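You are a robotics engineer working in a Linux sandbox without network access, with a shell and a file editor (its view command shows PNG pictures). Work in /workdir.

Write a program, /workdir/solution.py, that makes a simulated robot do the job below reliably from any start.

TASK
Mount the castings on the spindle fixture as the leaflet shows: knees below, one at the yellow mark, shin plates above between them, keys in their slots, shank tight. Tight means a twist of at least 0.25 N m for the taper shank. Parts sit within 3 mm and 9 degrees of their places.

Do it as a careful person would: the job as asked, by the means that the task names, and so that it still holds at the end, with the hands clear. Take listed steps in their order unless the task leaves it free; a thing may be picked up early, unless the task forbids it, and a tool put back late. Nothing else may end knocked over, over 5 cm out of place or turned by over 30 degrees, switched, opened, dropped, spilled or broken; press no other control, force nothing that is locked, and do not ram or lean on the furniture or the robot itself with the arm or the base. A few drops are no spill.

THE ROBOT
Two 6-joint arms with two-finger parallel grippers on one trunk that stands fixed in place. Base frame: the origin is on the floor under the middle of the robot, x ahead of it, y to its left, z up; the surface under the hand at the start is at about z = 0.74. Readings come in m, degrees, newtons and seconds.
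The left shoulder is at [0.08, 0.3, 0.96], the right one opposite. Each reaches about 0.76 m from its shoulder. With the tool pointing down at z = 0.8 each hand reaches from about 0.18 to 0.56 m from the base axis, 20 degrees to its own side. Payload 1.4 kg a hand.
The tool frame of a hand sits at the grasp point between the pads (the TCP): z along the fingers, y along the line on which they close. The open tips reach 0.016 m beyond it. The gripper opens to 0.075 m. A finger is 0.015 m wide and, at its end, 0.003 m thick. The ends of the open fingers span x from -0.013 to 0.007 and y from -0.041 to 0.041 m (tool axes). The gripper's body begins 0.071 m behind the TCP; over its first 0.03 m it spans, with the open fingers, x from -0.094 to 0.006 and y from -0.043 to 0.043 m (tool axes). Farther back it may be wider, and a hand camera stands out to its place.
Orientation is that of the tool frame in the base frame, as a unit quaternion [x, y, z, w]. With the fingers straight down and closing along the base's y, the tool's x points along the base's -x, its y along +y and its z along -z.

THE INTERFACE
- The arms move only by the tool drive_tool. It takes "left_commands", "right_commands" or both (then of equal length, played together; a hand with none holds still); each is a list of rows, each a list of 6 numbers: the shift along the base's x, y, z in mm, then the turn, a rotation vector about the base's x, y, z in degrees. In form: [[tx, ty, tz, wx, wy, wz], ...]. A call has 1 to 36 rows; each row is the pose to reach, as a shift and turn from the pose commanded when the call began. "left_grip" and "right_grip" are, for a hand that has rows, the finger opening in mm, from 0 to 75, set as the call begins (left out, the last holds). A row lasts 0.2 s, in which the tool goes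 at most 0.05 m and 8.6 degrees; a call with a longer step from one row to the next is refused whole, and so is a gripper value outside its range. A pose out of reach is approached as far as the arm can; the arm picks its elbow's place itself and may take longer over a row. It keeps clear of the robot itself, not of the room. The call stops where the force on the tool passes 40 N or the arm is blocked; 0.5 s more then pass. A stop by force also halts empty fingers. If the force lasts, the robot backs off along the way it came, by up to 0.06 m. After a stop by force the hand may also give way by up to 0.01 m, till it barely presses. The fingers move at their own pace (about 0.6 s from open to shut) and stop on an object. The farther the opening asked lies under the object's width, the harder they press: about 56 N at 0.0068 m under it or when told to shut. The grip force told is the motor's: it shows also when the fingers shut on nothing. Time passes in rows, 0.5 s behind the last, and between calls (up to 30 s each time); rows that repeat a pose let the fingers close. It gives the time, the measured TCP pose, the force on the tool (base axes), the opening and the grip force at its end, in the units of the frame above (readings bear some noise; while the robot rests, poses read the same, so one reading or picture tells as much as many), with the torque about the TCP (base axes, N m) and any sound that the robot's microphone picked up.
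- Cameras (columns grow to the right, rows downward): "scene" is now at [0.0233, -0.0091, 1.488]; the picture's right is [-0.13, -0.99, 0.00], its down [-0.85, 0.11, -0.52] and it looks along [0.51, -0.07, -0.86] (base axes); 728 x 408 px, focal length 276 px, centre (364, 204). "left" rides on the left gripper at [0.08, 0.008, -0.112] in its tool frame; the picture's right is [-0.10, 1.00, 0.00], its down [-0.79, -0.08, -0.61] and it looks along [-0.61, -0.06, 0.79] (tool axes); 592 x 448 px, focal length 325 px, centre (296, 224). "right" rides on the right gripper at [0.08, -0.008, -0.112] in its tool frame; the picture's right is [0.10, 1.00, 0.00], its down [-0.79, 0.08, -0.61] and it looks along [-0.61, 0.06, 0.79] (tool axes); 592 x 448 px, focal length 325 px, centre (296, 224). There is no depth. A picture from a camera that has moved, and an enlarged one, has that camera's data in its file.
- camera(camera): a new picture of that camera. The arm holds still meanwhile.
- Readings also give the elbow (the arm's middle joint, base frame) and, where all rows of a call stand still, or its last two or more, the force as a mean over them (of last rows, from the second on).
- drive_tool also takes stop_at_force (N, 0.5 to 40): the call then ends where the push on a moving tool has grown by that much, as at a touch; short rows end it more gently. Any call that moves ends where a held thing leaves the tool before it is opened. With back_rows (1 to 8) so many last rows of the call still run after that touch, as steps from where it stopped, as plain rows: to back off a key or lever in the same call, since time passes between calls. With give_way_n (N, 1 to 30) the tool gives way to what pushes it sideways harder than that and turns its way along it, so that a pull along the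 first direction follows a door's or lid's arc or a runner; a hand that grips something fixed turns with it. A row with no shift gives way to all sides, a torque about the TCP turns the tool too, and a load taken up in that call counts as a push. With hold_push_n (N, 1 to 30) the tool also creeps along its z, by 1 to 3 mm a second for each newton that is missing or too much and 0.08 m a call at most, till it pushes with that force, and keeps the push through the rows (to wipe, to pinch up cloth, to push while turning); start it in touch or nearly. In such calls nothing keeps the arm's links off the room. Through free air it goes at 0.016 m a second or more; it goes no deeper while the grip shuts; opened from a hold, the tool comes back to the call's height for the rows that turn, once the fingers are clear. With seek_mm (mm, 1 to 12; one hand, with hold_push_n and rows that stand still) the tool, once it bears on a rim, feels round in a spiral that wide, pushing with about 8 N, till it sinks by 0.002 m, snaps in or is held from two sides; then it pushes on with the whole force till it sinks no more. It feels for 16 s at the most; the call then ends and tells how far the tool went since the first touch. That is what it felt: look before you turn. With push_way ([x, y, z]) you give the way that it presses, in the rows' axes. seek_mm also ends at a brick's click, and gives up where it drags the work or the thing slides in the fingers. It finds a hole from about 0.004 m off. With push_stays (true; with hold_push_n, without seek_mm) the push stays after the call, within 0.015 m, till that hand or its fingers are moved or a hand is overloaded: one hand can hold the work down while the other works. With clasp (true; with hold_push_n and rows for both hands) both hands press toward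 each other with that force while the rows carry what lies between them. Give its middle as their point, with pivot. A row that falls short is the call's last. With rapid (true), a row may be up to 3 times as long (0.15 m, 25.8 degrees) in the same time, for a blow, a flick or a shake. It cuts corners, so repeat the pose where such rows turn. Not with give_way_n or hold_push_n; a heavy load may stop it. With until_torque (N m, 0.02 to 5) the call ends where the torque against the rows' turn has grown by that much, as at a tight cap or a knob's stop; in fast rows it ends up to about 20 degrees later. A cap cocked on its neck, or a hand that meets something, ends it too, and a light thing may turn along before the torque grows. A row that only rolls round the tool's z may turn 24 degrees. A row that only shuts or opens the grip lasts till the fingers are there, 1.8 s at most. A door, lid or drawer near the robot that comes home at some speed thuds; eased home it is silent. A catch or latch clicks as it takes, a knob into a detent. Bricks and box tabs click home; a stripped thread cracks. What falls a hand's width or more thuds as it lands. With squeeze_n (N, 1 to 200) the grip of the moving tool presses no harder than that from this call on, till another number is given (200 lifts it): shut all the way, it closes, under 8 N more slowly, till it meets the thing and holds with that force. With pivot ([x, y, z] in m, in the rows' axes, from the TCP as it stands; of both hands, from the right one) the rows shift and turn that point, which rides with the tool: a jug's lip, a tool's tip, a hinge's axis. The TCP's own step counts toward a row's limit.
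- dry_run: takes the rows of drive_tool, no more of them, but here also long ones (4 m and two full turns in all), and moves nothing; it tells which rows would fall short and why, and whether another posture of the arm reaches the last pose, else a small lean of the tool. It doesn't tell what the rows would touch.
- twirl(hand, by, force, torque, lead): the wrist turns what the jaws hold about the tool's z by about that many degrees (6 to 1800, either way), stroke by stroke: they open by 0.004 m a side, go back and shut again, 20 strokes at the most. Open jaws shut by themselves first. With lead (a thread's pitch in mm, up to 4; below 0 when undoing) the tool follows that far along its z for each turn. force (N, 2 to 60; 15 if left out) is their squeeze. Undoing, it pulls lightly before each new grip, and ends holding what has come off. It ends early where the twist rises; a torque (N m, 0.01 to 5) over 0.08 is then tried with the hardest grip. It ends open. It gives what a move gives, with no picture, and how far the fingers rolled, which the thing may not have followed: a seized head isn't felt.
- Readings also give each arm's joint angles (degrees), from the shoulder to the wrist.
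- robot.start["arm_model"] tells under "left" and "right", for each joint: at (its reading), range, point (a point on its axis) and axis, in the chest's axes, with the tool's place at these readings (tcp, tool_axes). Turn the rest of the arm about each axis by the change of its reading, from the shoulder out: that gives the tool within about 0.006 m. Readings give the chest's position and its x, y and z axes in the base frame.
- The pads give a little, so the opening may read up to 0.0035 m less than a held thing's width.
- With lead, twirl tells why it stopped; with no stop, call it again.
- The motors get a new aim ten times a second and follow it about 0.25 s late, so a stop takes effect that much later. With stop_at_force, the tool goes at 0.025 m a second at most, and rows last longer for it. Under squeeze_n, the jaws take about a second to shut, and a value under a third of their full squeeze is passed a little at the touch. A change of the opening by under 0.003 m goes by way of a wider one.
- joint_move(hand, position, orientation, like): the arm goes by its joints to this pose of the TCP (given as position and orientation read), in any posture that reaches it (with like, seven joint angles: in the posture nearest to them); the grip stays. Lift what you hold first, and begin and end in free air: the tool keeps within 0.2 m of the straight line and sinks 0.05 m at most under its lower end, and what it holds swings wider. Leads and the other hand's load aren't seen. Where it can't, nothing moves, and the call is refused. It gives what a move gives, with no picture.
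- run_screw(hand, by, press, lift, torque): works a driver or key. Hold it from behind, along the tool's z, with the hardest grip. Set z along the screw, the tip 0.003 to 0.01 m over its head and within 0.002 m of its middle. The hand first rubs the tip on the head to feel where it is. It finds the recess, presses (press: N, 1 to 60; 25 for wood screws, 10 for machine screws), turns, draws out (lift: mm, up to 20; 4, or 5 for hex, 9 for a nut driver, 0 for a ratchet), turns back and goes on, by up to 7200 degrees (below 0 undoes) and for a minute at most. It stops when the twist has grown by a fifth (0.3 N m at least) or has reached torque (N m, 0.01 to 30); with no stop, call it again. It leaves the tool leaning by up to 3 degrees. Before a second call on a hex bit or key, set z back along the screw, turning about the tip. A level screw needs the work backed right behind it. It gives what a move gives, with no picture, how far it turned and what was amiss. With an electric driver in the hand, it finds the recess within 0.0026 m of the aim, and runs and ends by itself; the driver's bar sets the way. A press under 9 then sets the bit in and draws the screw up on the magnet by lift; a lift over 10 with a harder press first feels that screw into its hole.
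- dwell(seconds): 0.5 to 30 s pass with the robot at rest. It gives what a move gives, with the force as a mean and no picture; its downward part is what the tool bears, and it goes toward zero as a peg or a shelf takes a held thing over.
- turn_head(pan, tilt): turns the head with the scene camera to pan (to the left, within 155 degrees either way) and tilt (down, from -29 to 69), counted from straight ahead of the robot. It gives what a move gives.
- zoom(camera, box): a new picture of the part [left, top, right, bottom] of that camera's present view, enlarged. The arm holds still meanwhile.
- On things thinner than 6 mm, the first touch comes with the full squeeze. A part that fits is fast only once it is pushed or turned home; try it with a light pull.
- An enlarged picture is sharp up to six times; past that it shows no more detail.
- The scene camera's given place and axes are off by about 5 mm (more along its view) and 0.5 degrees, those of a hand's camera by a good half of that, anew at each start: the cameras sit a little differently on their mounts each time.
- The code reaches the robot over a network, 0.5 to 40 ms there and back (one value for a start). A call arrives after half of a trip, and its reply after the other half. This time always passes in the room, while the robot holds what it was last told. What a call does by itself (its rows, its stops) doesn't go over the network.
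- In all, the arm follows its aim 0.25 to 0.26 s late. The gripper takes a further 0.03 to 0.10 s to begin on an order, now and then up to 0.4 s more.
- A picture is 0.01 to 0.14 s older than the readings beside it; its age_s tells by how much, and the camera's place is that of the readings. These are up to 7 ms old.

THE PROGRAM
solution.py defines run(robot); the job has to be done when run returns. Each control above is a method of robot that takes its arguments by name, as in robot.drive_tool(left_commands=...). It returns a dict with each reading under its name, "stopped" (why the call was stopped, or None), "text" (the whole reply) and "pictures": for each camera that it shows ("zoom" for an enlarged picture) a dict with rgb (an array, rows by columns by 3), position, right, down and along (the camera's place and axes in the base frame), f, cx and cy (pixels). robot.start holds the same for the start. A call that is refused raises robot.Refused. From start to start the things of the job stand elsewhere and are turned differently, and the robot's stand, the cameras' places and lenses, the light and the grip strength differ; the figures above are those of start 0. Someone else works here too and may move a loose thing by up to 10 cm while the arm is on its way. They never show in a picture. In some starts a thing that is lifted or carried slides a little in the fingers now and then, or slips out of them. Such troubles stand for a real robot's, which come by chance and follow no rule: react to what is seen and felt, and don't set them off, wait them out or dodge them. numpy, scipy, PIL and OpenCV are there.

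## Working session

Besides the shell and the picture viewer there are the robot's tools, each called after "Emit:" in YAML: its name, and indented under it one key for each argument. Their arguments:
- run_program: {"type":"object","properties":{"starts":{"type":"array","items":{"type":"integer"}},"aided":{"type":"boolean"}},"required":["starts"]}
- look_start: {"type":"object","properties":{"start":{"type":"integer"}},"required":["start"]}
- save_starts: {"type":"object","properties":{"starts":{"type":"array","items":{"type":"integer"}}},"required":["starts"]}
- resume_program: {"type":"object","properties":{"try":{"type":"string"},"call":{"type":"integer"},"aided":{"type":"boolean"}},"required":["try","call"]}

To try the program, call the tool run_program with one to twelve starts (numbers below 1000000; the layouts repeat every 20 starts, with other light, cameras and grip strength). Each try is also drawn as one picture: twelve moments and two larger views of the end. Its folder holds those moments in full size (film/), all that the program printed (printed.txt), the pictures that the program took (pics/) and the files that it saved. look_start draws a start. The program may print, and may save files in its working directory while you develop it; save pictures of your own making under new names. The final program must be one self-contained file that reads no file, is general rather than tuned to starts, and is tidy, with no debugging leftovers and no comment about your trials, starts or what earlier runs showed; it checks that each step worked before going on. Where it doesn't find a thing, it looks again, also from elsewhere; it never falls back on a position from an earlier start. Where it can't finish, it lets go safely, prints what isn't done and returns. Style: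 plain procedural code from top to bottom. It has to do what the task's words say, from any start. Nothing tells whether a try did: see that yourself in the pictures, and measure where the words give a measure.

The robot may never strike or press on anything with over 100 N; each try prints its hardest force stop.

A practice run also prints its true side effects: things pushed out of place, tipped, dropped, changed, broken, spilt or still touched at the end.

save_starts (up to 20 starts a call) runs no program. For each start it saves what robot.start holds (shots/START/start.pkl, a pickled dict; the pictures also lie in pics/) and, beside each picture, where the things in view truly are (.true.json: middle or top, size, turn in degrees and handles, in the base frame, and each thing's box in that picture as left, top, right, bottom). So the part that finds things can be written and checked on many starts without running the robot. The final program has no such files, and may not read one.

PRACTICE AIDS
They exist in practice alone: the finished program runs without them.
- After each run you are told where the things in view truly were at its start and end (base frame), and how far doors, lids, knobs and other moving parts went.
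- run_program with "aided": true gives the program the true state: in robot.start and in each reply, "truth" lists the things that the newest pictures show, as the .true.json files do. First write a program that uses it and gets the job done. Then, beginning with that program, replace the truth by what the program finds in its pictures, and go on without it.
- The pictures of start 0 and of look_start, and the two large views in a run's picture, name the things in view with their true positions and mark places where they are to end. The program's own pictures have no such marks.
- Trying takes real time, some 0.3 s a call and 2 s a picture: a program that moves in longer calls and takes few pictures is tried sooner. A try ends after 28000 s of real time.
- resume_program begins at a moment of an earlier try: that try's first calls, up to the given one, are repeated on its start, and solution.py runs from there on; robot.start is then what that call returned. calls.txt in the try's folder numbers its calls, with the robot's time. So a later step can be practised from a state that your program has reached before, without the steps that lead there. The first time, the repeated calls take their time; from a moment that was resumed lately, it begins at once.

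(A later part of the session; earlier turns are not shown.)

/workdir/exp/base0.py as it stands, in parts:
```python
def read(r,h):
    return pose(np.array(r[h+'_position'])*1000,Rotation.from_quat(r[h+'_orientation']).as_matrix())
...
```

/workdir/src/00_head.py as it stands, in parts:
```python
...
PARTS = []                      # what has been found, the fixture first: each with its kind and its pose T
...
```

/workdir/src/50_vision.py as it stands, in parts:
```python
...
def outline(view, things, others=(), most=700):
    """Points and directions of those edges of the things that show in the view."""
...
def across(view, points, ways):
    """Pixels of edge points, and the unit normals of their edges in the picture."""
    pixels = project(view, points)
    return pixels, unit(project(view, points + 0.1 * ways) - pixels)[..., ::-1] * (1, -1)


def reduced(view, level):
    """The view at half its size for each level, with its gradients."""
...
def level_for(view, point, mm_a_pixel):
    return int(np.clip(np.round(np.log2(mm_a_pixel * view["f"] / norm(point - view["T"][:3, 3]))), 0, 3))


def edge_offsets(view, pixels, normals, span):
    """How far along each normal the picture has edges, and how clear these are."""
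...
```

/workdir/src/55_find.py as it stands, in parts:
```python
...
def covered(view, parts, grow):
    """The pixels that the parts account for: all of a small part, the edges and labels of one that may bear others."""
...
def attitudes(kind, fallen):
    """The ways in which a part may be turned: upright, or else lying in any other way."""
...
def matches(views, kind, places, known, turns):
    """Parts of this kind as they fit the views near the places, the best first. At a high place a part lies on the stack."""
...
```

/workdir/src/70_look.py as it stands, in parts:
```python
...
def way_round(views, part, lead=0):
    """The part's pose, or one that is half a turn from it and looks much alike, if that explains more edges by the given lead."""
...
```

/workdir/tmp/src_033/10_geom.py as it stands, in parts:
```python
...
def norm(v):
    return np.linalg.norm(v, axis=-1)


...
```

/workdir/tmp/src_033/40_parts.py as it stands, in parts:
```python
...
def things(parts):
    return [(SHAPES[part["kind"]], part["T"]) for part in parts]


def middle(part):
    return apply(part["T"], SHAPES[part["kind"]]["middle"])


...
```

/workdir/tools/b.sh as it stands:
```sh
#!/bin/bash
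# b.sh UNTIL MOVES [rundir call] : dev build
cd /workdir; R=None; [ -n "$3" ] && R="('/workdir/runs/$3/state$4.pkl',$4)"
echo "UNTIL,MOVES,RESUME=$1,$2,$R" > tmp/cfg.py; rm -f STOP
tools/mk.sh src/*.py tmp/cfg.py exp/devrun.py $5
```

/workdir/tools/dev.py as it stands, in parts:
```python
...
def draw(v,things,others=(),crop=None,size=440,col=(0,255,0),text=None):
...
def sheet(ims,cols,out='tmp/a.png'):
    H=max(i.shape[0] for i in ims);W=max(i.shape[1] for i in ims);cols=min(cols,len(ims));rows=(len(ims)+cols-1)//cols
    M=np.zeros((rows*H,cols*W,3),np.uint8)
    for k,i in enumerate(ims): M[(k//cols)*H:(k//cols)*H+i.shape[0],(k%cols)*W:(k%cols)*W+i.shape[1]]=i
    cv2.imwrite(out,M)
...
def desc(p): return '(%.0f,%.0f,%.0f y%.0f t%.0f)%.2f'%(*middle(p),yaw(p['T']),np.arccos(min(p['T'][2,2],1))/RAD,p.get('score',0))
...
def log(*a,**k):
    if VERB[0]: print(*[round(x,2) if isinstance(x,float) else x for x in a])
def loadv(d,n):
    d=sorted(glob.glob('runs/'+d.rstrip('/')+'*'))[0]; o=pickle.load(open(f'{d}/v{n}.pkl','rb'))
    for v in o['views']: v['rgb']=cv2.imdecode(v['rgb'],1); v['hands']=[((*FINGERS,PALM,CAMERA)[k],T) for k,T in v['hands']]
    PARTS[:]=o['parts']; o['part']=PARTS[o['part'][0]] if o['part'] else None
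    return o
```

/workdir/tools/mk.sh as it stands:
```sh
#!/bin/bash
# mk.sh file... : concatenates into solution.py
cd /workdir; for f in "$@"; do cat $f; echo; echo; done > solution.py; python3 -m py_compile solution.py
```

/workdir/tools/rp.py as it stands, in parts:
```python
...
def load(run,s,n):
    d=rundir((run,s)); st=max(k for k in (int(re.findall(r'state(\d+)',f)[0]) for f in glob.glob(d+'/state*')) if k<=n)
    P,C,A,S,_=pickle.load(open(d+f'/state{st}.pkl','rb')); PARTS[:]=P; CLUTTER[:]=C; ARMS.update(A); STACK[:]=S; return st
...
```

```bash
cd /workdir; cat tmp/t33.py; cat tools/dev.py | head -60; cat tools/rp.py; cat tmp/t39.py; ls runs | tail -22
```

```text
exec(open('/workdir/tools/dev.py').read())
from multiprocessing import Pool
def f(d):
    o=loadv(d,1); view=o['views'][0]; view['rgb']=view['rgb'].astype('f4'); txt=[]; K=list(COUNT); t=time.time()
    for kind in K[2:]:
        known=[p for p in PARTS if K.index(p['kind'])<K.index(kind)]
        places=spots(view,kind,known)[:30]; out=[]
        if d=='032_start88' and kind=='bush': places.append(np.array([354,-490,757.]))
        for p in matches([view],kind,places,known,attitudes(kind,False)):
            if all(norm(middle(p)-middle(q))>20 for q in out): out.append(p)
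        n=COUNT[kind]; txt.append(kind[:3]+' '+'/'.join('%.0f'%(100*p['score']) for p in out[n-1:n+1]))
    return d,*txt,round(time.time()-t)
D=[os.path.basename(d) for r in sys.argv[1:] for d in sorted(glob.glob('runs/'+r+'*'))]
for o in Pool(2).imap(f,D): print(*o,flush=True)
import os
os.environ['OPENBLAS_NUM_THREADS']='1'
import glob,pickle,sys,os,time
os.chdir('/workdir')
for f in sorted(glob.glob('src/*.py')): exec(compile(open(f).read(),f,'exec'))
np.set_printoptions(precision=2,suppress=True,linewidth=170)
def rundir(n): return glob.glob(f'runs/{n:03d}_*')[0] if isinstance(n,int) else glob.glob('runs/%03d_start%d'%n)[0]
def loadlog(n):
    d=rundir(n); f=open(d+'/log.pkl','rb'); L=[]
    try:
        while 1: L.append(pickle.load(f))
    except Exception: pass
    files=sorted([x for x in glob.glob(d+'/pics/*.png')],key=lambda x:int(os.path.basename(x).split('_')[0]))
    first=int(os.path.basename(files[0]).split('_')[0]) if L[0][3]['pictures'] else -1
    for k,p in L[0][3]['pictures'].items(): p['file']=d+f'/pics/{first:03d}_{k}.png'
    files=[x for x in files if int(os.path.basename(x).split('_')[0])!=first]
    for e in L[1:]:
        for k,p in e[3]['pictures'].items(): p['file']=files.pop(0) if files else None
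    return L
def mkview(p):
    return dict(rgb=cv2.imread(p['file'])[:,:,::-1].copy() if 'rgb' not in p else p['rgb'],f=p['f'],centre=np.array([p['cx'],p['cy']])-0.5,levels={},hands=[],
       T=pose(np.array(p['position'])*1000,Rotation.from_matrix(np.array([p['right'],p['down'],p['along']]).T).as_matrix()))
def rd(r,h): return pose(np.array(r[h+'_position'])*1000,Rotation.from_quat(r[h+'_orientation']).as_matrix())
def views(n):
    V={}
    for k,name,kw,r,dt in loadlog(n):
        if 'left_position' in r: state=r; hist=(hist if k else [])+[r]
        for c,p in r['pictures'].items():
            v=mkview(p); v['reply']=r; v['state']=state; v['hist']=hist; v['call']=k; v['cam']=kw.get('camera',c); i=int(os.path.basename(p['file']).split('_')[0]); V[i if k else c]=v
    return V
def draw(v,things,others=(),crop=None,size=440,col=(0,255,0),text=None):
    P,W=outline(v,things,others,3000); px=project(v,P); im=v['rgb'][:,:,::-1]
    if crop and len(px):
        c=(px.min(0)+px.max(0))/2; h=(px.max(0)-px.min(0)).max()/2*crop; s=size/2/h
        im=cv2.warpAffine(im,np.array([[s,0,size/2-s*c[0]],[0,s,size/2-s*c[1]]]),(size,size),flags=cv2.INTER_CUBIC); px=(px-c)*s+size/2
    im=im.copy()
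    for u,w in px.round().astype(int):
        if 0<=w<im.shape[0] and 0<=u<im.shape[1]: im[w,u]=col
    if text: cv2.putText(im,text,(3,14),0,0.5,(0,255,255),1)
    return im
def sheet(ims,cols,out='tmp/a.png'):
    H=max(i.shape[0] for i in ims);W=max(i.shape[1] for i in ims);cols=min(cols,len(ims));rows=(len(ims)+cols-1)//cols
    M=np.zeros((rows*H,cols*W,3),np.uint8)
    for k,i in enumerate(ims): M[(k//cols)*H:(k//cols)*H+i.shape[0],(k%cols)*W:(k%cols)*W+i.shape[1]]=i
    cv2.imwrite(out,M)
def back(v,px,z):
    d=v['T'][:3,:3]@np.r_[(np.array(px)-v['centre'])/v['f'],1]; o=v['T'][:3,3]; return o+d*(z-o[2])/d[2]
def mosaic(n):
    V=views(n); T=[V[i] for i in V if isinstance(i,int)][1:7]
    return dict(T[0],rgb=np.vstack([np.hstack([t['rgb'] for t in T[k:k+3]]) for k in (0,3)]),levels={}),T
SURV=[(9,s) for s in range(12)]+[(10,s) for s in (13,15,16,17)]
def mosaic(n):
    V=views(n); return stitched([V[i] for i in V if isinstance(i,int)][1:7])
def yaw(T): return np.arctan2(T[1,0],T[0,0])/RAD
def desc(p): return '(%.0f,%.0f,%.0f y%.0f t%.0f)%.2f'%(*middle(p),yaw(p['T']),np.arccos(min(p['T'][2,2],1))/RAD,p.get('score',0))
cv2.setNumThreads(1)
VERB=[0]
def log(*a,**k):
    if VERB[0]: print(*[round(x,2) if isinstance(x,float) else x for x in a])
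def loadv(d,n):
# rp.py run:start:call ... : replans from a saved state
exec(open('/workdir/tools/dev.py').read())
import re
from multiprocessing import Pool
def load(run,s,n):
    d=rundir((run,s)); st=max(k for k in (int(re.findall(r'state(\d+)',f)[0]) for f in glob.glob(d+'/state*')) if k<=n)
    P,C,A,S,_=pickle.load(open(d+f'/state{st}.pkl','rb')); PARTS[:]=P; CLUTTER[:]=C; ARMS.update(A); STACK[:]=S; return st
def f(a):
    st=load(*map(int,a.split(':'))); step=STACK.index(None); site=site_for(step); m=best_move(ORDER[step],site)
    if m is None: return a,st,step,'NONE'
    g=m['grips'][0]; T=g['T']@g['G']; tree=obstacles(apart_from(m['part'])); tt=np.array([T,shifted(T,22*Z),shifted(T,45*Z)])
    return a,st,step,m['part']['kind'],middle(m['part']).round(),m['end'][:3,3].round(),'>'.join(g['hand'][0] for g in m['grips']),'goal' if m['site'] is site else 'stop',round(m['cost'],1),'w',g['width'],g['opening'],'tilt',round(np.arccos(-T[2,2])/RAD),'leeway',leeway(g['hand'],tt).round(1),'gaps',np.round(clearances(g['hand'],tt,g['opening'],tree),1).tolist()
if __name__=='__main__':
    for o in Pool(2).imap(f,sys.argv[1:]): print(*o,flush=True)
exec(open('/workdir/tools/dev.py').read())
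o=loadv('033_start74',33); views=o['views']; PARTS[:]=[p for p in PARTS if not (p['kind']=='knee' and not p['mounted'] and p['T'][2,3]>790)]
t=time.time(); F=matches(views,'knee',[apply(PARTS[0]['T'],75*Z)],PARTS,attitudes('knee',True)); print(time.time()-t,*[desc(p) for p in F[:12]])
sheet([draw(v,things(F[:1]),things(PARTS)) for v in views],2)
028_start77
029_start70
030_start71
031_start13
032_start69
032_start70
032_start71
032_start82
032_start88
032_start89
032_start93
032_start95
033_start108
033_start109
033_start60
033_start63
033_start65
033_start67
033_start69
033_start74
033_start76
033_start88
```

```bash
cd /workdir; tools/b.sh 99 99 "" ""; (timeout 550 python3 -u tmp/t33.py 033 2>&1 | cut -c1-260 | head -40) & (timeout 550 python3 -u tools/rp.py 33:65:566 32:69:281 2>&1 | cut -c1-200| head -20; timeout 400 python3 -u tmp/plan.py 0 2 13 15 2>&1 | cut -c1-250 | head -30) ; wait
```

```text
33:65:566 566 14 shin [513. 112. 760.] [423. -41. 873.] l>r>l goal 18.3 w 4.3 20.3 tilt 45 leeway [41.8 41.5 40.9] gaps [[16.1, 20.0, 20.0], [20.0, 20.0, 20.0]]
32:69:281 281 6 shin [575. 180. 771.] [372. 100. 740.] l stop 7.5 w 36.8 52.8 tilt 15 leeway [ 3.8  2.3 -0.6] gaps [[5.2, 4.2, 19.3], [20.0, 20.0, 20.0]]
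033_start108 dec 76 fla 87/42 sha 85/30 col 88/36 spa 82/38 shi 69/34 kne 76/35 bus 69/40 16
033_start109 dec 79/16 fla 88/37 sha 89/32 col 91/31 spa 84/34 shi 70/33 kne 76/33 bus 66/43 17
033_start60 dec 78 fla 86/33 sha 90/28 col 91/33 spa 89/36 shi 86/33 kne 41/37 bus 65/46 17
033_start63 dec 72 fla 82/44 sha 87/34 col 88/37 spa 80/35 shi 62/32 kne 68/40 bus 71/36 14
033_start65 dec 76 fla 82/41 sha 85/38 col 87/34 spa 89/34 shi 76/37 kne 40/31 bus 59/25 19
033_start67 dec 79 fla 85/35 sha 89/41 col 92/36 spa 91/31 shi 70/31 kne 63/34 bus 65/19 19
033_start69 dec 79/16 fla 87/37 sha 89/31 col 90/33 spa 82/31 shi 70/31 kne 76/34 bus 67/24 18
033_start74 dec 78/76 fla 88/34 sha 88/31 col 89/33 spa 82/34 shi 84/30 kne 75/35 bus 60/18 17
033_start76 dec 77/76 fla 83/38 sha 86/36 col 87/33 spa 89/37 shi 66/29 kne 41/39 bus 69/41 18
033_start88 dec 79 fla 87/45 sha 90/37 col 90/37 spa 81/34 shi 72/40 kne 78/41 bus 51/37 18
0: | 0dec r 7.3 w18 tilt15>15 table | 1bus l 4.4 w24 tilt35>35 table | 4kne l 5.4 w51 tilt35>35 bush | 5kne l 4.6 w51 tilt30>30 bush | 6kne l>r 8.7 w10 tilt62>30 goal | 12shi l 3.3 w37 tilt30>30 bush (125s)
2: | 4kne l 4.4 w51 tilt40>40 bush | 5kne r 5.7 w51 tilt60>60 bush | 6kne l 14.9 w51 tilt47>30 tray | 6kne l 4.9 w48 tilt45>45 goal | 11bus l 28.2 w19 tilt58>58 goal | 12shi l 3.7 w59 tilt58>58 bush (98s)
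13: | 4kne l 4.5 w51 tilt35>35 bush | 5kne l 8.3 w51 tilt30>30 bush | 5kne l 4.1 w48 tilt70>70 goal | 6kne l>r 8.6 w10 tilt22>80 goal | 7spa r 4.8 w28 tilt58>58 goal | 12shi l 3.3 w37 tilt20>20 bush (80s)
15: | 1bus l 3.5 w24 tilt15>15 table | 4kne l 7.9 w51 tilt30>30 bush | 4kne r 4.7 w51 tilt35>35 bush | 5kne l 4.4 w51 tilt35>35 bush | 6kne l 32.1 w51 tilt51>10 bush | 12shi l 3.4 w37 tilt20>20 bush (100s)
```

```bash
cd /workdir; grep MOVE runs/032_start95/log.txt | grep knee | cut -c1-200; grep MOVE runs/032_start82/log.txt | grep -E "knee|11 bush" | cut -c1-200; sed -n 60,90p tools/dev.py; cat tmp/plan.py; grep -h "hunt" runs/03[23]_*/log.txt | cut -c1-160 | head -40
```

```text
163 311 MOVE 4 knee l stop 7.89 50.6 [593.2 392.7 780.9] tilt 30.7
184 360 MOVE 4 knee r goal 2.18 48.0 [425. 0.7 820.5] tilt 20.2
205 401 MOVE 5 knee l stop 4.39 50.6 [612.4 309.4 781.1] tilt 34.56
228 448 MOVE 5 knee l goal 1.26 48.0 [427.7 -1.1 822. ] tilt 70.33
252 494 MOVE 6 knee l stop 14.46 50.6 [762.1 324.9 758.7] tilt 10.81
286 577 MOVE 6 knee l stop 22.13 50.6 [768.8 329.5 759.5] tilt 10.81
309 637 MOVE 6 knee r goal 0.09 50.6 [428.2 1.1 822.3] tilt 30.25
155 316 MOVE 4 knee l stop 7.76 50.6 [648. 272.3 781.5] tilt 35.28
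182 383 MOVE 4 knee r stop 4.8 50.6 [484.9 -99. 821.7] tilt 40.16
203 431 MOVE 4 knee r goal 1.48 48.0 [487.9 -98.2 823.2] tilt 69.92
226 472 MOVE 5 knee l stop 4.42 50.6 [648. 100.8 781.5] tilt 45.32
250 517 MOVE 5 knee r goal 1.35 48.0 [ 489.3 -100.7 822.4] tilt 59.59
271 554 MOVE 6 knee l stop 14.43 50.6 [609.5 199.2 771.3] tilt 39.87
293 593 MOVE 6 knee l goal 4.79 48.0 [649.7 270.6 782.3] tilt 44.73
448 863 MOVE 11 bush l stop 33.06 19.0 [771.3 170.8 757.5] tilt 57.5
451 874 MOVE 11 bush l stop 36.66 19.0 [770.4 171. 757.7] tilt 57.5
468 901 MOVE 11 bush r goal 0.47 19.0 [418.6 120.3 755.9] tilt 50.19
def loadv(d,n):
    d=sorted(glob.glob('runs/'+d.rstrip('/')+'*'))[0]; o=pickle.load(open(f'{d}/v{n}.pkl','rb'))
    for v in o['views']: v['rgb']=cv2.imdecode(v['rgb'],1); v['hands']=[((*FINGERS,PALM,CAMERA)[k],T) for k,T in v['hands']]
    PARTS[:]=o['parts']; o['part']=PARTS[o['part'][0]] if o['part'] else None
    return o
exec(open('/workdir/tools/dev.py').read())
from multiprocessing import Pool
for h in HANDS: ARMS[h]=dict(error=np.zeros(33))
def f(n):
    _,P,C=pickle.load(open(f'tmp/lay{n}.pkl','rb')); PARTS[:]=P; CLUTTER[:]=[C]; STACK[:]=[None]*18; out=n+':'; t=time.time()
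    if missing('knee') and os.path.exists(f'tmp/knee{n}.pkl'): PARTS.append(pickle.load(open(f'tmp/knee{n}.pkl','rb')))
    for _ in range(40):
        if all(STACK): break
        step=STACK.index(None); site=site_for(step); kind=ORDER[step]; m=best_move(kind,site)
        if m is None: out+=' NONE '+kind; break
        goal=m['site'] is site
        if not goal or m['cost']>3 or m['part']['T'][2,2]<.9:
            out+=' | %d%s %s%s %.1f w%.0f tilt%.0f>%.0f %s'%(step,m['part']['kind'][:3],'>'.join(g['hand'][0] for g in m['grips']),'',m['cost'],m['grips'][0]['width'],np.arccos(-(m['grips'][0]['T']@m['grips'][0]['G'])[2,2])/RAD,np.arccos(-(m['end']@m['grips'][-1]['G'])[2,2])/RAD,'goal' if goal else (m['site']['support'] or dict(kind='table'))['kind'])
        m['part']['T']=m['end']
        if goal: m['part']['mounted']=True; STACK[step]=m['part']; m['part']['T']=site['T']
    return out+' (%.0fs)'%(time.time()-t)
for o in Pool(2).imap(f,sys.argv[1:]): print(o)
168 324 NOTE hunt knee [563.8 138.8 773. ] 0.69 [604.2 136. 772. ] 0.16 #24
298 585 NOTE hunt knee [562.8 139.1 773. ] 0.71 [604.4 135.8 771.8] 0.16 #47
314 622 NOTE hunt knee [501.9 8.4 773. ] 0.28 [511.8 -23.2 767.5] -0.13 #50
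322 659 NOTE hunt knee [595.5 133.6 783.4] 0.66 [604.1 135.7 771.5] 0.16 #51
32 60 NOTE hunt knee [615.6 209.1 773. ] 0.64 [609.8 199.3 771.1] 0.22 #2
379 669 NOTE hunt bush [424.1 51.9 757. ] 0.41 [438.6 9.7 761. ] -0.03 #59
388 685 NOTE hunt bush [652.6 -8.8 756.4] 0.69 [652.4 -9.5 754.8] -1.0 #60
755 1401 NOTE hunt shin [344.5 138. 762. ] 0.56 [352.4 149.2 749.9] 0.39 #130
1434 3025 NOTE hunt shin [324.1 166.4 762. ] 0.6 [345.1 166. 748.8] 0.29 #239
1715 3651 NOTE hunt shin [367. 181.2 762. ] 0.55 [370. 181.1 749.6] 0.28 #294
54 92 NOTE hunt deck [ 481.8 -506.1 752.5] 0.55 [ 488.6 -498.4 749.7] 1.0 #4
32 58 NOTE hunt knee [609.1 319. 773. ] 0.6 [599.4 323.9 779.7] -0.85 #2
32 58 NOTE hunt knee [723.2 299.6 773. ] 0.48 [761.1 324.5 759.8] 0.45 #2
277 540 NOTE hunt knee [726.2 307.2 773. ] 0.32 [762.9 321.6 761.4] 0.25 #42
286 577 NOTE hunt knee [770.2 328.9 757.1] 0.53 [769.3 328.9 759.1] 0.43 #43
87 163 NOTE hunt bush [633.4 -22.2 757. ] 0.71 [637.2 -19.9 755.7] 1.0 #10
135 265 NOTE hunt bush [365.5 -48.8 757. ] 0.74 [364.8 -48.6 756.8] 1.0 #17
153 296 NOTE hunt bush [633.2 -22.3 757. ] 0.66 [637.3 -19.4 756.9] 1.0 #21
32 66 NOTE hunt knee [548. 274.6 773. ] 0.64 [544.3 269.8 780.8] -0.95 #2
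32 63 NOTE hunt knee [439.3 13.4 773. ] 0.63 [463.8 8.5 780.8] -0.96 #2
187 387 NOTE hunt knee [438.5 10.7 773. ] 0.61 [461.9 8.4 780.8] -0.97 #26
533 1002 NOTE hunt shin [371.7 -56. 762. ] 0.45 [378.5 -89.1 773.8] -0.67 #90
543 1052 NOTE hunt shin [504.9 113.2 771. ] 0.65 [513.4 111.7 759.5] 0.3 #92
583 1133 NOTE hunt shin [372. -58.8 762. ] 0.59 [399.1 -86.8 740.8] -0.72 #99
599 1171 NOTE hunt shin [372. -58.4 762. ] 0.48 [394.9 -86. 755.3] -0.71 #102
609 1219 NOTE hunt shin [506.4 112.4 772.6] 0.63 [512.8 110.8 759.7] 0.28 #104
335 629 NOTE hunt shin [548.9 100.1 762. ] 0.64 [549.2 96.9 759.6] 0.36 #51
250 505 NOTE hunt knee [484.1 -63.1 773. ] 0.26 [513.6 -38.5 764.3] 0.23 #39
258 545 NOTE hunt knee [459.9 -5.3 822.1] 0.27 [444.8 1.3 775.8] 0.13 #40
267 572 NOTE hunt knee [458.6 -4. 775.8] 0.26 [438.3 11.9 772.4] 0.03 #41
280 612 NOTE hunt knee [703.2 -3.4 773. ] 0.33 [742.5 -4.1 760.1] -0.73 #42
289 644 NOTE hunt knee [701.1 43.7 773. ] 0.35 [744.5 35.6 762.6] 0.25 #43
301 686 NOTE hunt knee [ 507. -127.2 773. ] 0.26 [505.2 -96.1 771. ] -0.48 #44
310 716 NOTE hunt knee [701.1 -54.4 773. ] 0.33 [731.7 -61.2 771.7] -0.08 #45
320 756 NOTE hunt knee [484.4 32.6 773. ] 0.25 [467.1 21.7 786.2] -0.35 #46
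330 794 NOTE hunt knee [470.3 -26.1 773. ] 0.32 [441.4 -8.3 790.4] 0.98 #47
340 832 NOTE hunt knee [497.5 64.2 773. ] 0.25 [505.6 53.2 788.5] 0.94 #48
350 870 NOTE hunt knee [391.3 -4. 773. ] 0.34 [428. -4.6 772.6] 0.51 #49
358 899 NOTE hunt bush [494.3 -64.6 757. ] 0.32 [505.1 -73.6 756.4] 0.12 #50
368 920 NOTE hunt bush [467.8 37.8 787.7] 0.25 [474.6 26.1 761.9] -0.17 #51
```

```bash
cd /workdir; cat > tmp/t40.py <<'E'
# re-run logged hunts
exec(open('/workdir/tools/dev.py').read())
import re
from multiprocessing import Pool
J=[]
for r in sys.argv[1:]:
  for d in sorted(glob.glob('runs/'+r+'*')):
    for l in open(d+'/log.txt'):
        m=re.match(r'\d+ \d+ NOTE hunt (\w+) \[(.*?)\] (\S+) \[(.*?)\] (\S+) #(\d+)',l)
        if m: J.append((os.path.basename(d),m[1],np.array(m[2].split(),float),float(m[3]),np.array(m[4].split(),float),float(m[5]),int(m[6])))
def f(j):
    d,kind,spot,sc,mid,up,n=j; o=loadv(d,n); views=o['views']; t=time.time()
    F=sorted([p for fallen in (False,True) for p in matches(views,kind,[spot],PARTS,attitudes(kind,fallen))],key=lambda p:-p['score']); p=F[0]; p['T']=way_round(views,p)
    q=[x for x in F if norm(middle(x)-middle(p))>8 or abs(x['T'][:3,2]@p['T'][:3,2])<0.95][:1]
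    return '%s #%d %s old %.2f %s %.2f new %.2f %s %.2f second %.2f  %ds'%(d,n,kind,sc,mid.round(),up,p['score'],middle(p).round(),p['T'][2,2],q[0]['score'] if q else 0,time.time()-t)
for o in Pool(2).imap(f,J): print(o,flush=True)
E
timeout 570 python3 -u tmp/t40.py 033 032_start95 032_start88 032_start82 2>&1 | head -50
```

```text
033_start108 #10 bush old 0.71 [637. -20. 756.] 1.00 new 0.72 [637. -20. 756.] 1.00 second 0.42  14s
033_start108 #17 bush old 0.74 [365. -49. 757.] 1.00 new 0.74 [365. -49. 757.] 1.00 second 0.37  14s
033_start108 #21 bush old 0.66 [637. -19. 757.] 1.00 new 0.66 [637. -19. 757.] 1.00 second 0.43  13s
033_start60 #2 knee old 0.64 [544. 270. 781.] -0.95 new 0.64 [544. 270. 781.] -0.95 second 0.43  25s
033_start65 #2 knee old 0.63 [464.   8. 781.] -0.96 new 0.63 [464.   8. 781.] -0.96 second 0.35  24s
033_start65 #26 knee old 0.61 [462.   8. 781.] -0.97 new 0.61 [462.   8. 781.] -0.97 second 0.36  26s
033_start65 #90 shin old 0.45 [378. -89. 774.] -0.67 new 0.45 [380. -90. 773.] -0.75 second 0.41  24s
033_start65 #92 shin old 0.65 [513. 112. 760.] 0.30 new 0.65 [513. 112. 760.] 0.30 second 0.30  26s
033_start65 #99 shin old 0.59 [399. -87. 741.] -0.72 new 0.48 [367. -68. 784.] -0.74 second 0.47  24s
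033_start65 #102 shin old 0.48 [395. -86. 755.] -0.71 new 0.40 [435. -71. 752.] 0.83 second 0.34  24s
033_start65 #104 shin old 0.63 [513. 111. 760.] 0.28 new 0.63 [513. 111. 760.] 0.28 second 0.38  27s
033_start67 #51 shin old 0.64 [549.  97. 760.] 0.36 new 0.64 [549.  97. 760.] 0.35 second 0.39  27s
033_start74 #39 knee old 0.26 [514. -38. 764.] 0.23 new 0.26 [529. -53. 763.] 0.20 second 0.26  25s
033_start74 #40 knee old 0.27 [445.   1. 776.] 0.13 new 0.27 [506.  51. 868.] 0.95 second 0.27  83s
033_start74 #41 knee old 0.26 [438.  12. 772.] 0.03 new 0.30 [466. -14. 774.] 0.22 second 0.28  25s
033_start74 #42 knee old 0.33 [742.  -4. 760.] -0.73 new 0.29 [745. -24. 768.] -0.15 second 0.29  22s
033_start74 #43 knee old 0.35 [744.  36. 763.] 0.25 new 0.36 [735.  39. 767.] 0.07 second 0.31  22s
033_start74 #44 knee old 0.26 [505. -96. 771.] -0.48 new 0.27 [476. -97. 775.] -0.23 second 0.24  26s
033_start74 #45 knee old 0.33 [732. -61. 772.] -0.08 new 0.31 [728. -62. 772.] -0.14 second 0.31  23s
033_start74 #46 knee old 0.25 [467.  22. 786.] -0.35 new 0.26 [468.  34. 773.] 0.32 second 0.26  27s
033_start74 #47 knee old 0.32 [441.  -8. 790.] 0.98 new 0.31 [471.   6. 786.] 0.19 second 0.31  29s
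033_start74 #48 knee old 0.25 [506.  53. 788.] 0.94 new 0.35 [523.  38. 782.] 0.45 second 0.27  25s
033_start74 #49 knee old 0.34 [428.  -5. 773.] 0.51 new 0.34 [422.   1. 778.] 0.57 second 0.33  23s
033_start74 #50 bush old 0.32 [505. -74. 756.] 0.12 new 0.32 [494. -76. 768.] -0.32 second 0.28  14s
033_start74 #51 bush old 0.25 [475.  26. 762.] -0.17 new 0.36 [426.  -1. 792.] -0.99 second 0.36  79s
033_start74 #52 bush old 0.24 [458. -24. 770.] -0.93 new 0.48 [428.  -3. 791.] -1.00 second 0.42  80s
033_start74 #53 bush old 0.30 [459.  22. 774.] -0.16 new 0.35 [427.  -2. 790.] 1.00 second 0.33  13s
033_start74 #54 bush old 0.30 [517.  80. 770.] 0.78 new 0.32 [489.  47. 763.] -0.58 second 0.31  14s
033_start74 #55 bush old 0.35 [507. -75. 757.] 0.02 new 0.41 [512. -73. 758.] 0.00 second 0.35  14s
033_start74 #56 bush old 0.00 [512. -76. 749.] -0.10 new 0.11 [536. -83. 753.] 0.01 second 0.10  14s
033_start74 #57 bush old 0.30 [484.  12. 761.] -0.05 new 0.64 [427.  -3. 790.] 1.00 second 0.38  15s
033_start74 #58 bush old 0.23 [492. -15. 759.] -0.10 new 0.34 [465. -37. 766.] -0.27 second 0.26  15s
033_start74 #59 bush old 0.14 [426.  -2. 752.] 0.15 new 0.29 [424.  -2. 787.] -0.93 second 0.28  14s
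033_start74 #73 knee old 0.30 [471. -62. 782.] -0.01 new 0.27 [509. -40. 763.] 0.67 second 0.26  23s
033_start74 #74 knee old 0.60 [506. 260. 780.] -0.86 new 0.59 [506. 260. 780.] -0.86 second 0.35  25s
033_start74 #76 bush old 0.29 [493. -29. 757.] -0.14 new 0.32 [473. -35. 757.] -0.17 second 0.28  15s
033_start74 #77 bush old 0.53 [390. 146. 757.] 1.00 new 0.53 [390. 147. 757.] 1.00 second 0.34  13s
033_start74 #79 bush old 0.31 [543. -44. 765.] -0.15 new 0.27 [457. -22. 762.] -0.21 second 0.23  15s
033_start74 #80 bush old 0.24 [442. -79. 764.] 0.00 new 0.29 [458. -31. 766.] -0.19 second 0.26  16s
033_start74 #81 bush old 0.26 [423.  57. 766.] -0.80 new 0.27 [413.  65. 753.] -0.38 second 0.26  13s
033_start74 #82 bush old 0.25 [502.  88. 769.] -0.01 new 0.33 [534.  71. 752.] -0.79 second 0.31  15s
033_start74 #83 bush old 0.26 [537.  74. 755.] -0.17 new 0.30 [567.  71. 751.] 0.33 second 0.30  14s
033_start74 #84 bush old 0.16 [467. -79. 779.] -0.67 new 0.31 [464. -74. 758.] -0.18 second 0.30  14s
033_start74 #85 bush old 0.11 [522. -74. 758.] 0.01 new 0.30 [459. -88. 786.] -0.91 second 0.23  15s
033_start74 #86 bush old 0.23 [508.  26. 752.] -0.52 new 0.29 [532.  43. 766.] -0.68 second 0.25  15s
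033_start74 #87 bush old 0.07 [526. 243. 742.] 0.68 new 0.25 [512. 247. 754.] 0.14 second 0.17  17s
033_start74 #88 bush old -0.05 [793. 442. 766.] -0.93 new 0.00 [764. 442. 771.] 0.91 second 0.00  14s
```

```bash
cd /workdir; grep -n "SEEN" src/*.py | head -3; cat > tmp/t41.py <<'E'
exec(open('/workdir/tools/dev.py').read())
o=loadv('033_start65',99); views=o['views']; spot=np.array([372,-58.8,762])
F=matches(views,'shin',[spot],PARTS,attitudes('shin',True)); print(*[desc(p) for p in F[:6]])
sheet([draw(v,things(F[:1]),things(PARTS),crop=2.2,size=440) for v in views]+[draw(v,things(F[:1]),things(PARTS),crop=2.2,size=440,col=(0,0,255))[:1] for v in views],3)
E
timeout 200 python3 -u tmp/t41.py | head; cat src/50_vision.py
```

```text
src/40_parts.py:82:SEEN = dict.fromkeys(COUNT, 0.42) | dict(tray=0.3, knee=0.36, shin=0.38)     # the least share of its edges that a part shows
src/70_look.py:84:    others, least, fits = things(apart_from(part)), SEEN[part["kind"]], []
src/70_look.py:184:            if align([view], things([part]), spread(2, 0.3, 0.2, 3), things(others), scales=(1.3, 0.7, 0.7))[1] < SEEN[part["kind"]]:
(366,-63,783 y178 t135)0.48 (381,-89,765 y-19 t120)0.47 (367,-59,784 y7 t137)0.46 (376,-87,767 y139 t125)0.46 (377,-91,765 y173 t125)0.45 (379,-81,764 y174 t126)0.45
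# ---------------------------------------------------------------- matching shapes to pictures

def project(view, points):
    c = apply(inv(view["T"]), points)
    return view["centre"] + view["f"] * c[..., :2] / np.maximum(c[..., 2:], 1)


def inside(view, pixels, margin=3):
    return ((pixels > margin) & (pixels < np.array(view["rgb"].shape[1::-1]) - 1 - margin)).all(-1)


def hidden(eye, points, things):
    """Which points lie behind one of the things, each a shape and its pose."""
    out = np.zeros(len(points), bool)
    for shape, T in things:
        e = apply(inv(T), eye)
        rays, to_middle = (points - eye) @ T[:3, :3], shape["middle"] - e
        reach = norm(rays)
        ahead = np.clip(rays @ to_middle / reach, 0, reach)
        near = np.flatnonzero(~out & (norm(rays * (ahead / reach)[:, None] - to_middle) < shape["radius"]))
        if len(near):
            faces = shape["faces"] - e
            cones = np.linalg.inv(faces[(faces[:, 0] * shape["normal"]).sum(1) < -0.01]).astype("f4")
            rays = (rays * (1 - 0.7 / reach)[:, None])[near].astype("f4")
            a, b, c = (rays @ cones[:, :, k].T for k in range(3))
            out[near] = ((np.minimum(np.minimum(a, b), c) > 1e-4) & (a + b + c > 1)).any(1)
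    return out


def outline(view, things, others=(), most=700):
    """Points and directions of those edges of the things that show in the view."""
    eye, points, ways = view["T"][:3, 3], [], []
    for shape, T in things:
        rays = apply(inv(T), eye) - shape["points"]
        one, other = np.einsum("ij,ij->i", rays, shape["one"]) > 0, np.einsum("ij,ij->i", rays, shape["other"]) > 0
        shows = (one != other) | (shape["sharp"] & one)
        points.append(apply(T, shape["points"][shows]))
        ways.append(shape["way"][shows] @ T[:3, :3].T)
    points, ways = np.concatenate(points), np.concatenate(ways)
    keep = np.flatnonzero(inside(view, project(view, points)) & (abs((unit(points - eye) * ways).sum(1)) < 0.97))
    keep = np.random.default_rng(0).permutation(keep)[:most * 2]
    keep = keep[~hidden(eye, points[keep], [*things, *others])][:most]
    return points[keep], ways[keep]


def across(view, points, ways):
    """Pixels of edge points, and the unit normals of their edges in the picture."""
    pixels = project(view, points)
    return pixels, unit(project(view, points + 0.1 * ways) - pixels)[..., ::-1] * (1, -1)


def reduced(view, level):
    """The view at half its size for each level, with its gradients."""
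    if level not in view["levels"]:
        rgb = np.sqrt(view["rgb"].astype("f4") + 10) * 21
        for _ in range(level):
            rgb = cv2.pyrDown(rgb)
        rgb = cv2.GaussianBlur(rgb, (0, 0), 0.5 if level else 0.9)
        gx, gy = cv2.Scharr(rgb, -1, 1, 0) / 32, cv2.Scharr(rgb, -1, 0, 1) / 32
        best = (gx ** 2 + gy ** 2).argmax(2)[..., None]
        slope = np.concatenate([np.take_along_axis(g, best, 2) for g in (gx, gy)], 2)
        view["levels"][level] = dict(rgb=rgb, slope=slope, f=view["f"] / 2 ** level, centre=view["centre"] / 2 ** level)
    view["levels"][level].update(T=view["T"], hands=view["hands"])
    return view["levels"][level]


def level_for(view, point, mm_a_pixel):
    return int(np.clip(np.round(np.log2(mm_a_pixel * view["f"] / norm(point - view["T"][:3, 3]))), 0, 3))


def edge_offsets(view, pixels, normals, span):
    """How far along each normal the picture has edges, and how clear these are."""
    steps = np.arange(-span - 3, span + 4)
    at = (pixels[:, None] + normals[:, None] * steps[:, None]).astype("f4")
    tangent = (normals[:, None, ::-1] * (1.5, -1.5)).astype("f4")
    g = sum(cv2.remap(view["slope"], at + k * tangent, None, cv2.INTER_LINEAR) for k in (-1, 0, 1)) / 3
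    m = abs((g * normals[:, None]).sum(2))
    left, mid, right = m[:, 2:-4], m[:, 3:-3], m[:, 4:-2]
    rise = np.maximum(mid - np.minimum(m[:, :-6], m[:, 6:]) - 0.3, 0)
    peak = (mid > left) & (mid >= right) & (mid > 0.92 * norm(g[:, 3:-3]))
    offsets = steps[3:-3] + peak * 0.5 * (right - left) / np.maximum(2 * mid - left - right, 1e-6)
    return offsets, peak * rise / (rise + 0.8)


def moved(D, things):
    return [(shape, D @ T) for shape, T in things]


def align(views, things, doubt, others=(), centre=None, scales=(0.8, 0.35, 0.15), first=np.zeros(6)):
    """Moves the things as one, within the doubt, until their edges lie on those of the views.

    Gives the motion, the share of the edges that were found, and how firmly they fix the motion.
    Outlines may look a little swollen or shrunk: that is a seventh unknown beside the motion."""
    centre = apply(things[-1][1], things[-1][0]["middle"]) if centre is None else centre
    doubt = block_diag(doubt, 0.25)
    amount, share, firm = np.r_[first, 0], 0.0, np.zeros((7, 7))
    for scale in scales:
        change, found = doubt[:6] @ amount, []
        for full in views:
            view = reduced(full, level_for(full, centre, scale))
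            points, ways = outline(view, moved(about(centre, change), things), [*others, *view["hands"]])
            if len(points) > 8:
                pixels, normals = across(view, points, ways)
                pull = np.stack([((project(view, points + 0.01 * e) - pixels) * normals).sum(1) * 100 for e in (X, Y, Z)], 1)
                trust = 1 / (0.3 ** 2 + (0.12 * norm(pull)) ** 2) / max(len(points) / 40, 4)
                arms = points - centre - change[:3]
                found.append((np.c_[pull, np.cross(arms, pull), (arms * pull).sum(1) / norm(points.std(0))], trust,
                              *edge_offsets(view, pixels, normals, 5)))
        if not found:
            break
        J, trust, offsets, clear = map(np.concatenate, zip(*found))
        A, first = J @ doubt, amount
        for width in (2.5, 2.0, 1.6, 1.3, 1.0, 1.0, 0.8, 0.8, 0.8):
            votes = clear * np.exp(-0.5 * ((offsets - (A @ (amount - first))[:, None]) / width) ** 2)
            total = votes.sum(1) + 1e-9
            weight = trust * total / (total + 0.15)
            aim = (votes * offsets).sum(1) / total + A @ first
            amount = np.linalg.solve((A.T * weight) @ A + np.eye(len(amount)), A.T @ (weight * aim))
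        share = (clear * np.exp(-0.5 * ((offsets - (A @ (amount - first))[:, None]) / 1.3) ** 2)).max(1).mean()
        firm = (J.T * weight) @ J
    return about(centre, doubt[:6] @ amount), share, (firm - np.outer(firm[6], firm[6]) / (firm[6, 6] + 16))[:6, :6]


def edge_maps(view):
    """For eight directions, how near each pixel is to an edge of that direction."""
    if "maps" not in view:
        gx, gy = view["slope"][..., 0], view["slope"][..., 1]
        size = np.hypot(gx, gy)
        rise = np.maximum(size - 0.7 * cv2.morphologyEx(size, cv2.MORPH_OPEN, np.ones((5, 5))) - 0.3, 0)
        clear = (cv2.Canny((gx * 20).astype("i2"), (gy * 20).astype("i2"), 12, 24, L2gradient=True) > 0) * rise / (rise + 1.2)
        angle = np.arctan2(gy, gx) * 8 / np.pi
        maps = []
        for k in range(8):
            ridge = (clear * (abs((angle - k + 4) % 8 - 4) < 0.95)).astype("f4")
            rings = [cv2.dilate(ridge, cv2.getStructuringElement(cv2.MORPH_ELLIPSE, (n, n))) for n in (3, 5)]
            maps.append(0.2 * ridge + 0.4 * rings[0] + 0.4 * rings[1])
        view["maps"] = np.pad(maps, ((0, 0), (1, 1), (1, 1)))
    return view["maps"]


def edge_scores(view, points, ways, shifts):
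    """The share of the edge points that the view shows, for each of the shifts in space."""
    maps = edge_maps(view)
    pixels, normals = across(view, points, ways)
    k = np.round(np.arctan2(normals[:, 1], normals[:, 0]) * 8 / np.pi).astype(int) % 8
    p, s = apply(inv(view["T"]), points).astype("f4"), (shifts @ view["T"][:3, :3]).astype("f4")
    depth = np.maximum(p[:, 2] + s[:, 2:], 1) / np.float32(view["f"])
    u, v = (np.clip((p[:, i] + s[:, i:i + 1]) / depth + np.float32(view["centre"][i] + 1.5), 0, maps.shape[2 - i] - 1).astype("i4")
            for i in (0, 1))
    return maps[k, v, u].mean(1)


def grid(reach, step, axes=(X, Y)):
    k = np.arange(-int(reach / step), int(reach / step) + 1) * step
    shifts = np.stack(np.meshgrid(k, k), -1).reshape(-1, 2)
    return shifts[norm(shifts) <= reach] @ np.array(axes)


def search(view, things, reach, others=(), level=False, most=400):
    """The shift, across the view or level, that best lays the things on the view's edges, and its score."""
    points, ways = outline(view, things, others, most)
    if len(points) < 12:
        return np.eye(4), 0.0
    ray = points.mean(0) - view["T"][:3, 3]
    right = unit(np.cross(view["T"][:3, 1], ray))
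    shifts = grid(reach, 1.5 * norm(ray) / view["f"], (X, Y) if level else (right, np.cross(unit(ray), right)))
    scores = edge_scores(view, points, ways, shifts)
    best = np.argmax(scores * (1 - 0.12 * (norm(shifts) / reach) ** 2))
    return pose(shifts[best]), scores[best]
```

View /workdir/tmp/a.png

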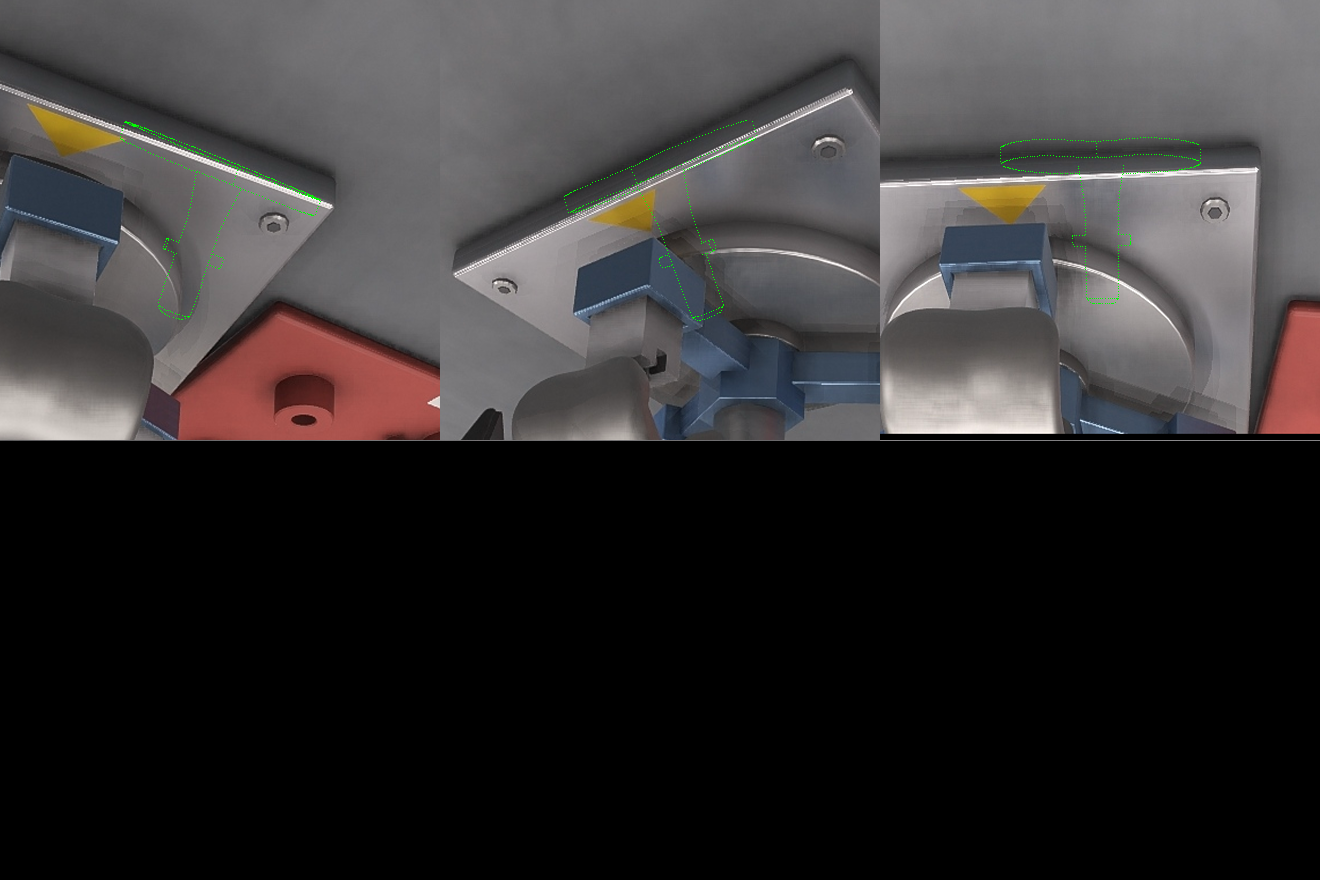

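```bash
cd /workdir; cat > tmp/t42.py <<'E'
exec(open('/workdir/tmp/t40.py').read().split('def f(j)')[0])
J=[j for j in J if j[0]!='033_start74' or j[-1] in (43,48,51,52,55,57,74,77)]
def f(j):
    d,kind,spot,sc,mid,up,n=j; o=loadv(d,n); views=o['views']
    return j,sorted([p for fallen in (False,True) for p in matches(views,kind,[spot],PARTS,attitudes(kind,fallen))],key=lambda p:-p['score'])[:12]
pickle.dump(Pool(2).map(f,J,1),open('tmp/hunts.pkl','wb')); print(len(J))
E
timeout 575 python3 -u tmp/t42.py 033 032 2>&1 | head
```

```text
43
```

```bash
cd /workdir; cat > tmp/t43.py <<'E'
exec(open('/workdir/tools/dev.py').read())
from multiprocessing import Pool
def own_share(views, part, known):
    found = []
    for view in (reduced(view, level_for(view, middle(part), 0.7)) for view in views):
        pixels, normals = across(view, *outline(view, things([part]), things(known) + view["hands"]))
        if len(pixels):
            offsets, clear = edge_offsets(view, pixels, normals, 2)
            if 'cov' not in view: view['cov']=covered(view, known, 5)
            found.extend(np.where(view['cov'][tuple(pixels.round().astype(int).T[::-1])], 0.25, (clear * np.exp(-0.3 * offsets ** 2)).max(1)))
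    return np.sum(found) / (len(found) + 1)
def f(a):
    (d,kind,spot,sc,mid,up,n),F=a; views=loadv(d,n)['views']
    S=[own_share(views,p,PARTS) for p in F]; k=np.argmax(S)
    return '%s #%d %s  %.2f own %.2f %s | best own %.2f (%.2f) %s'%(d,n,kind,F[0]['score'],S[0],middle(F[0]).round(),S[k],F[k]['score'],middle(F[k]).round())
for o in Pool(2).imap(f,pickle.load(open('tmp/hunts.pkl','rb'))): print(o,flush=True)
E
timeout 400 python3 -u tmp/t43.py | head -50
```

```text
033_start108 #10 bush  0.72 own 0.69 [637. -20. 756.] | best own 0.70 (0.71) [637. -19. 756.]
033_start108 #17 bush  0.74 own 0.71 [365. -49. 757.] | best own 0.71 (0.73) [365. -49. 757.]
033_start108 #21 bush  0.66 own 0.60 [637. -19. 757.] | best own 0.61 (0.66) [637. -19. 757.]
033_start60 #2 knee  0.64 own 0.57 [544. 270. 781.] | best own 0.57 (0.63) [544. 270. 781.]
033_start65 #2 knee  0.63 own 0.45 [464.   8. 781.] | best own 0.45 (0.63) [464.   8. 781.]
033_start65 #26 knee  0.61 own 0.41 [462.   8. 781.] | best own 0.42 (0.60) [462.   8. 781.]
033_start65 #90 shin  0.45 own 0.28 [379. -88. 773.] | best own 0.38 (0.41) [380. -81. 765.]
033_start65 #92 shin  0.65 own 0.56 [513. 112. 760.] | best own 0.56 (0.64) [513. 112. 760.]
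033_start65 #99 shin  0.48 own 0.18 [366. -63. 783.] | best own 0.41 (0.45) [377. -91. 765.]
033_start65 #102 shin  0.40 own 0.22 [433. -72. 753.] | best own 0.25 (0.33) [371. -56. 773.]
033_start65 #104 shin  0.63 own 0.54 [513. 111. 760.] | best own 0.55 (0.63) [513. 111. 759.]
033_start67 #51 shin  0.64 own 0.59 [549.  97. 759.] | best own 0.59 (0.64) [550.  97. 759.]
033_start74 #43 knee  0.36 own 0.29 [735.  39. 767.] | best own 0.31 (0.32) [739.  37. 765.]
033_start74 #48 knee  0.35 own 0.31 [525.  37. 779.] | best own 0.31 (0.35) [525.  37. 779.]
033_start74 #51 bush  0.36 own 0.33 [425.  -1. 792.] | best own 0.33 (0.36) [425.  -1. 792.]
033_start74 #52 bush  0.48 own 0.35 [428.  -2. 791.] | best own 0.36 (0.47) [428.  -2. 791.]
033_start74 #55 bush  0.41 own 0.16 [507. -74. 757.] | best own 0.26 (0.30) [467. -72. 779.]
033_start74 #57 bush  0.64 own 0.42 [427.  -2. 790.] | best own 0.42 (0.64) [427.  -2. 790.]
033_start74 #74 knee  0.59 own 0.46 [506. 260. 780.] | best own 0.47 (0.59) [506. 260. 780.]
033_start74 #77 bush  0.53 own 0.51 [390. 147. 756.] | best own 0.51 (0.53) [390. 147. 756.]
033_start76 #2 knee  0.57 own 0.51 [603.  85. 766.] | best own 0.52 (0.57) [603.  85. 767.]
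033_start76 #36 knee  0.68 own 0.65 [637.  64. 772.] | best own 0.65 (0.67) [637.  64. 772.]
033_start76 #58 knee  0.60 own 0.51 [ 385. -111.  778.] | best own 0.51 (0.60) [ 385. -111.  778.]
033_start76 #66 knee  0.55 own 0.46 [ 381. -108.  777.] | best own 0.47 (0.54) [ 381. -108.  777.]
033_start76 #70 knee  0.54 own 0.46 [ 381. -108.  777.] | best own 0.47 (0.54) [ 381. -108.  777.]
033_start76 #74 knee  0.53 own 0.44 [ 381. -108.  777.] | best own 0.45 (0.52) [ 381. -108.  777.]
033_start88 #2 bush  0.73 own 0.72 [652. -12. 757.] | best own 0.72 (0.73) [652. -12. 757.]
033_start88 #13 bush  0.76 own 0.74 [653. -11. 756.] | best own 0.74 (0.76) [653. -11. 756.]
032_start69 #24 knee  0.70 own 0.55 [604. 136. 772.] | best own 0.56 (0.69) [604. 136. 772.]
032_start69 #47 knee  0.71 own 0.64 [604. 136. 772.] | best own 0.64 (0.71) [604. 136. 772.]
032_start69 #50 knee  0.25 own 0.20 [484. -19. 778.] | best own 0.25 (0.23) [505. -12. 779.]
032_start69 #51 knee  0.65 own 0.55 [604. 136. 772.] | best own 0.55 (0.65) [604. 136. 772.]
032_start82 #2 knee  0.63 own 0.56 [610. 199. 771.] | best own 0.56 (0.63) [610. 199. 771.]
032_start88 #59 bush  0.30 own 0.15 [443.  63. 767.] | best own 0.29 (0.25) [437.   0. 752.]
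032_start88 #60 bush  0.74 own 0.72 [652. -10. 755.] | best own 0.72 (0.72) [652. -10. 755.]
032_start88 #130 shin  0.55 own 0.54 [352. 149. 750.] | best own 0.54 (0.55) [352. 149. 750.]
032_start88 #239 shin  0.60 own 0.59 [345. 166. 749.] | best own 0.59 (0.60) [345. 166. 749.]
032_start88 #294 shin  0.55 own 0.51 [370. 181. 750.] | best own 0.51 (0.54) [370. 181. 750.]
032_start89 #4 deck  0.55 own 0.53 [ 474. -517.  749.] | best own 0.53 (0.55) [ 474. -517.  749.]
032_start93 #2 knee  0.59 own 0.53 [600. 324. 780.] | best own 0.53 (0.59) [600. 324. 780.]
032_start95 #2 knee  0.48 own 0.46 [761. 325. 760.] | best own 0.46 (0.48) [761. 325. 760.]
032_start95 #42 knee  0.55 own 0.52 [766. 329. 761.] | best own 0.53 (0.52) [768. 329. 760.]
032_start95 #43 knee  0.54 own 0.50 [769. 329. 759.] | best own 0.52 (0.53) [769. 329. 759.]
```

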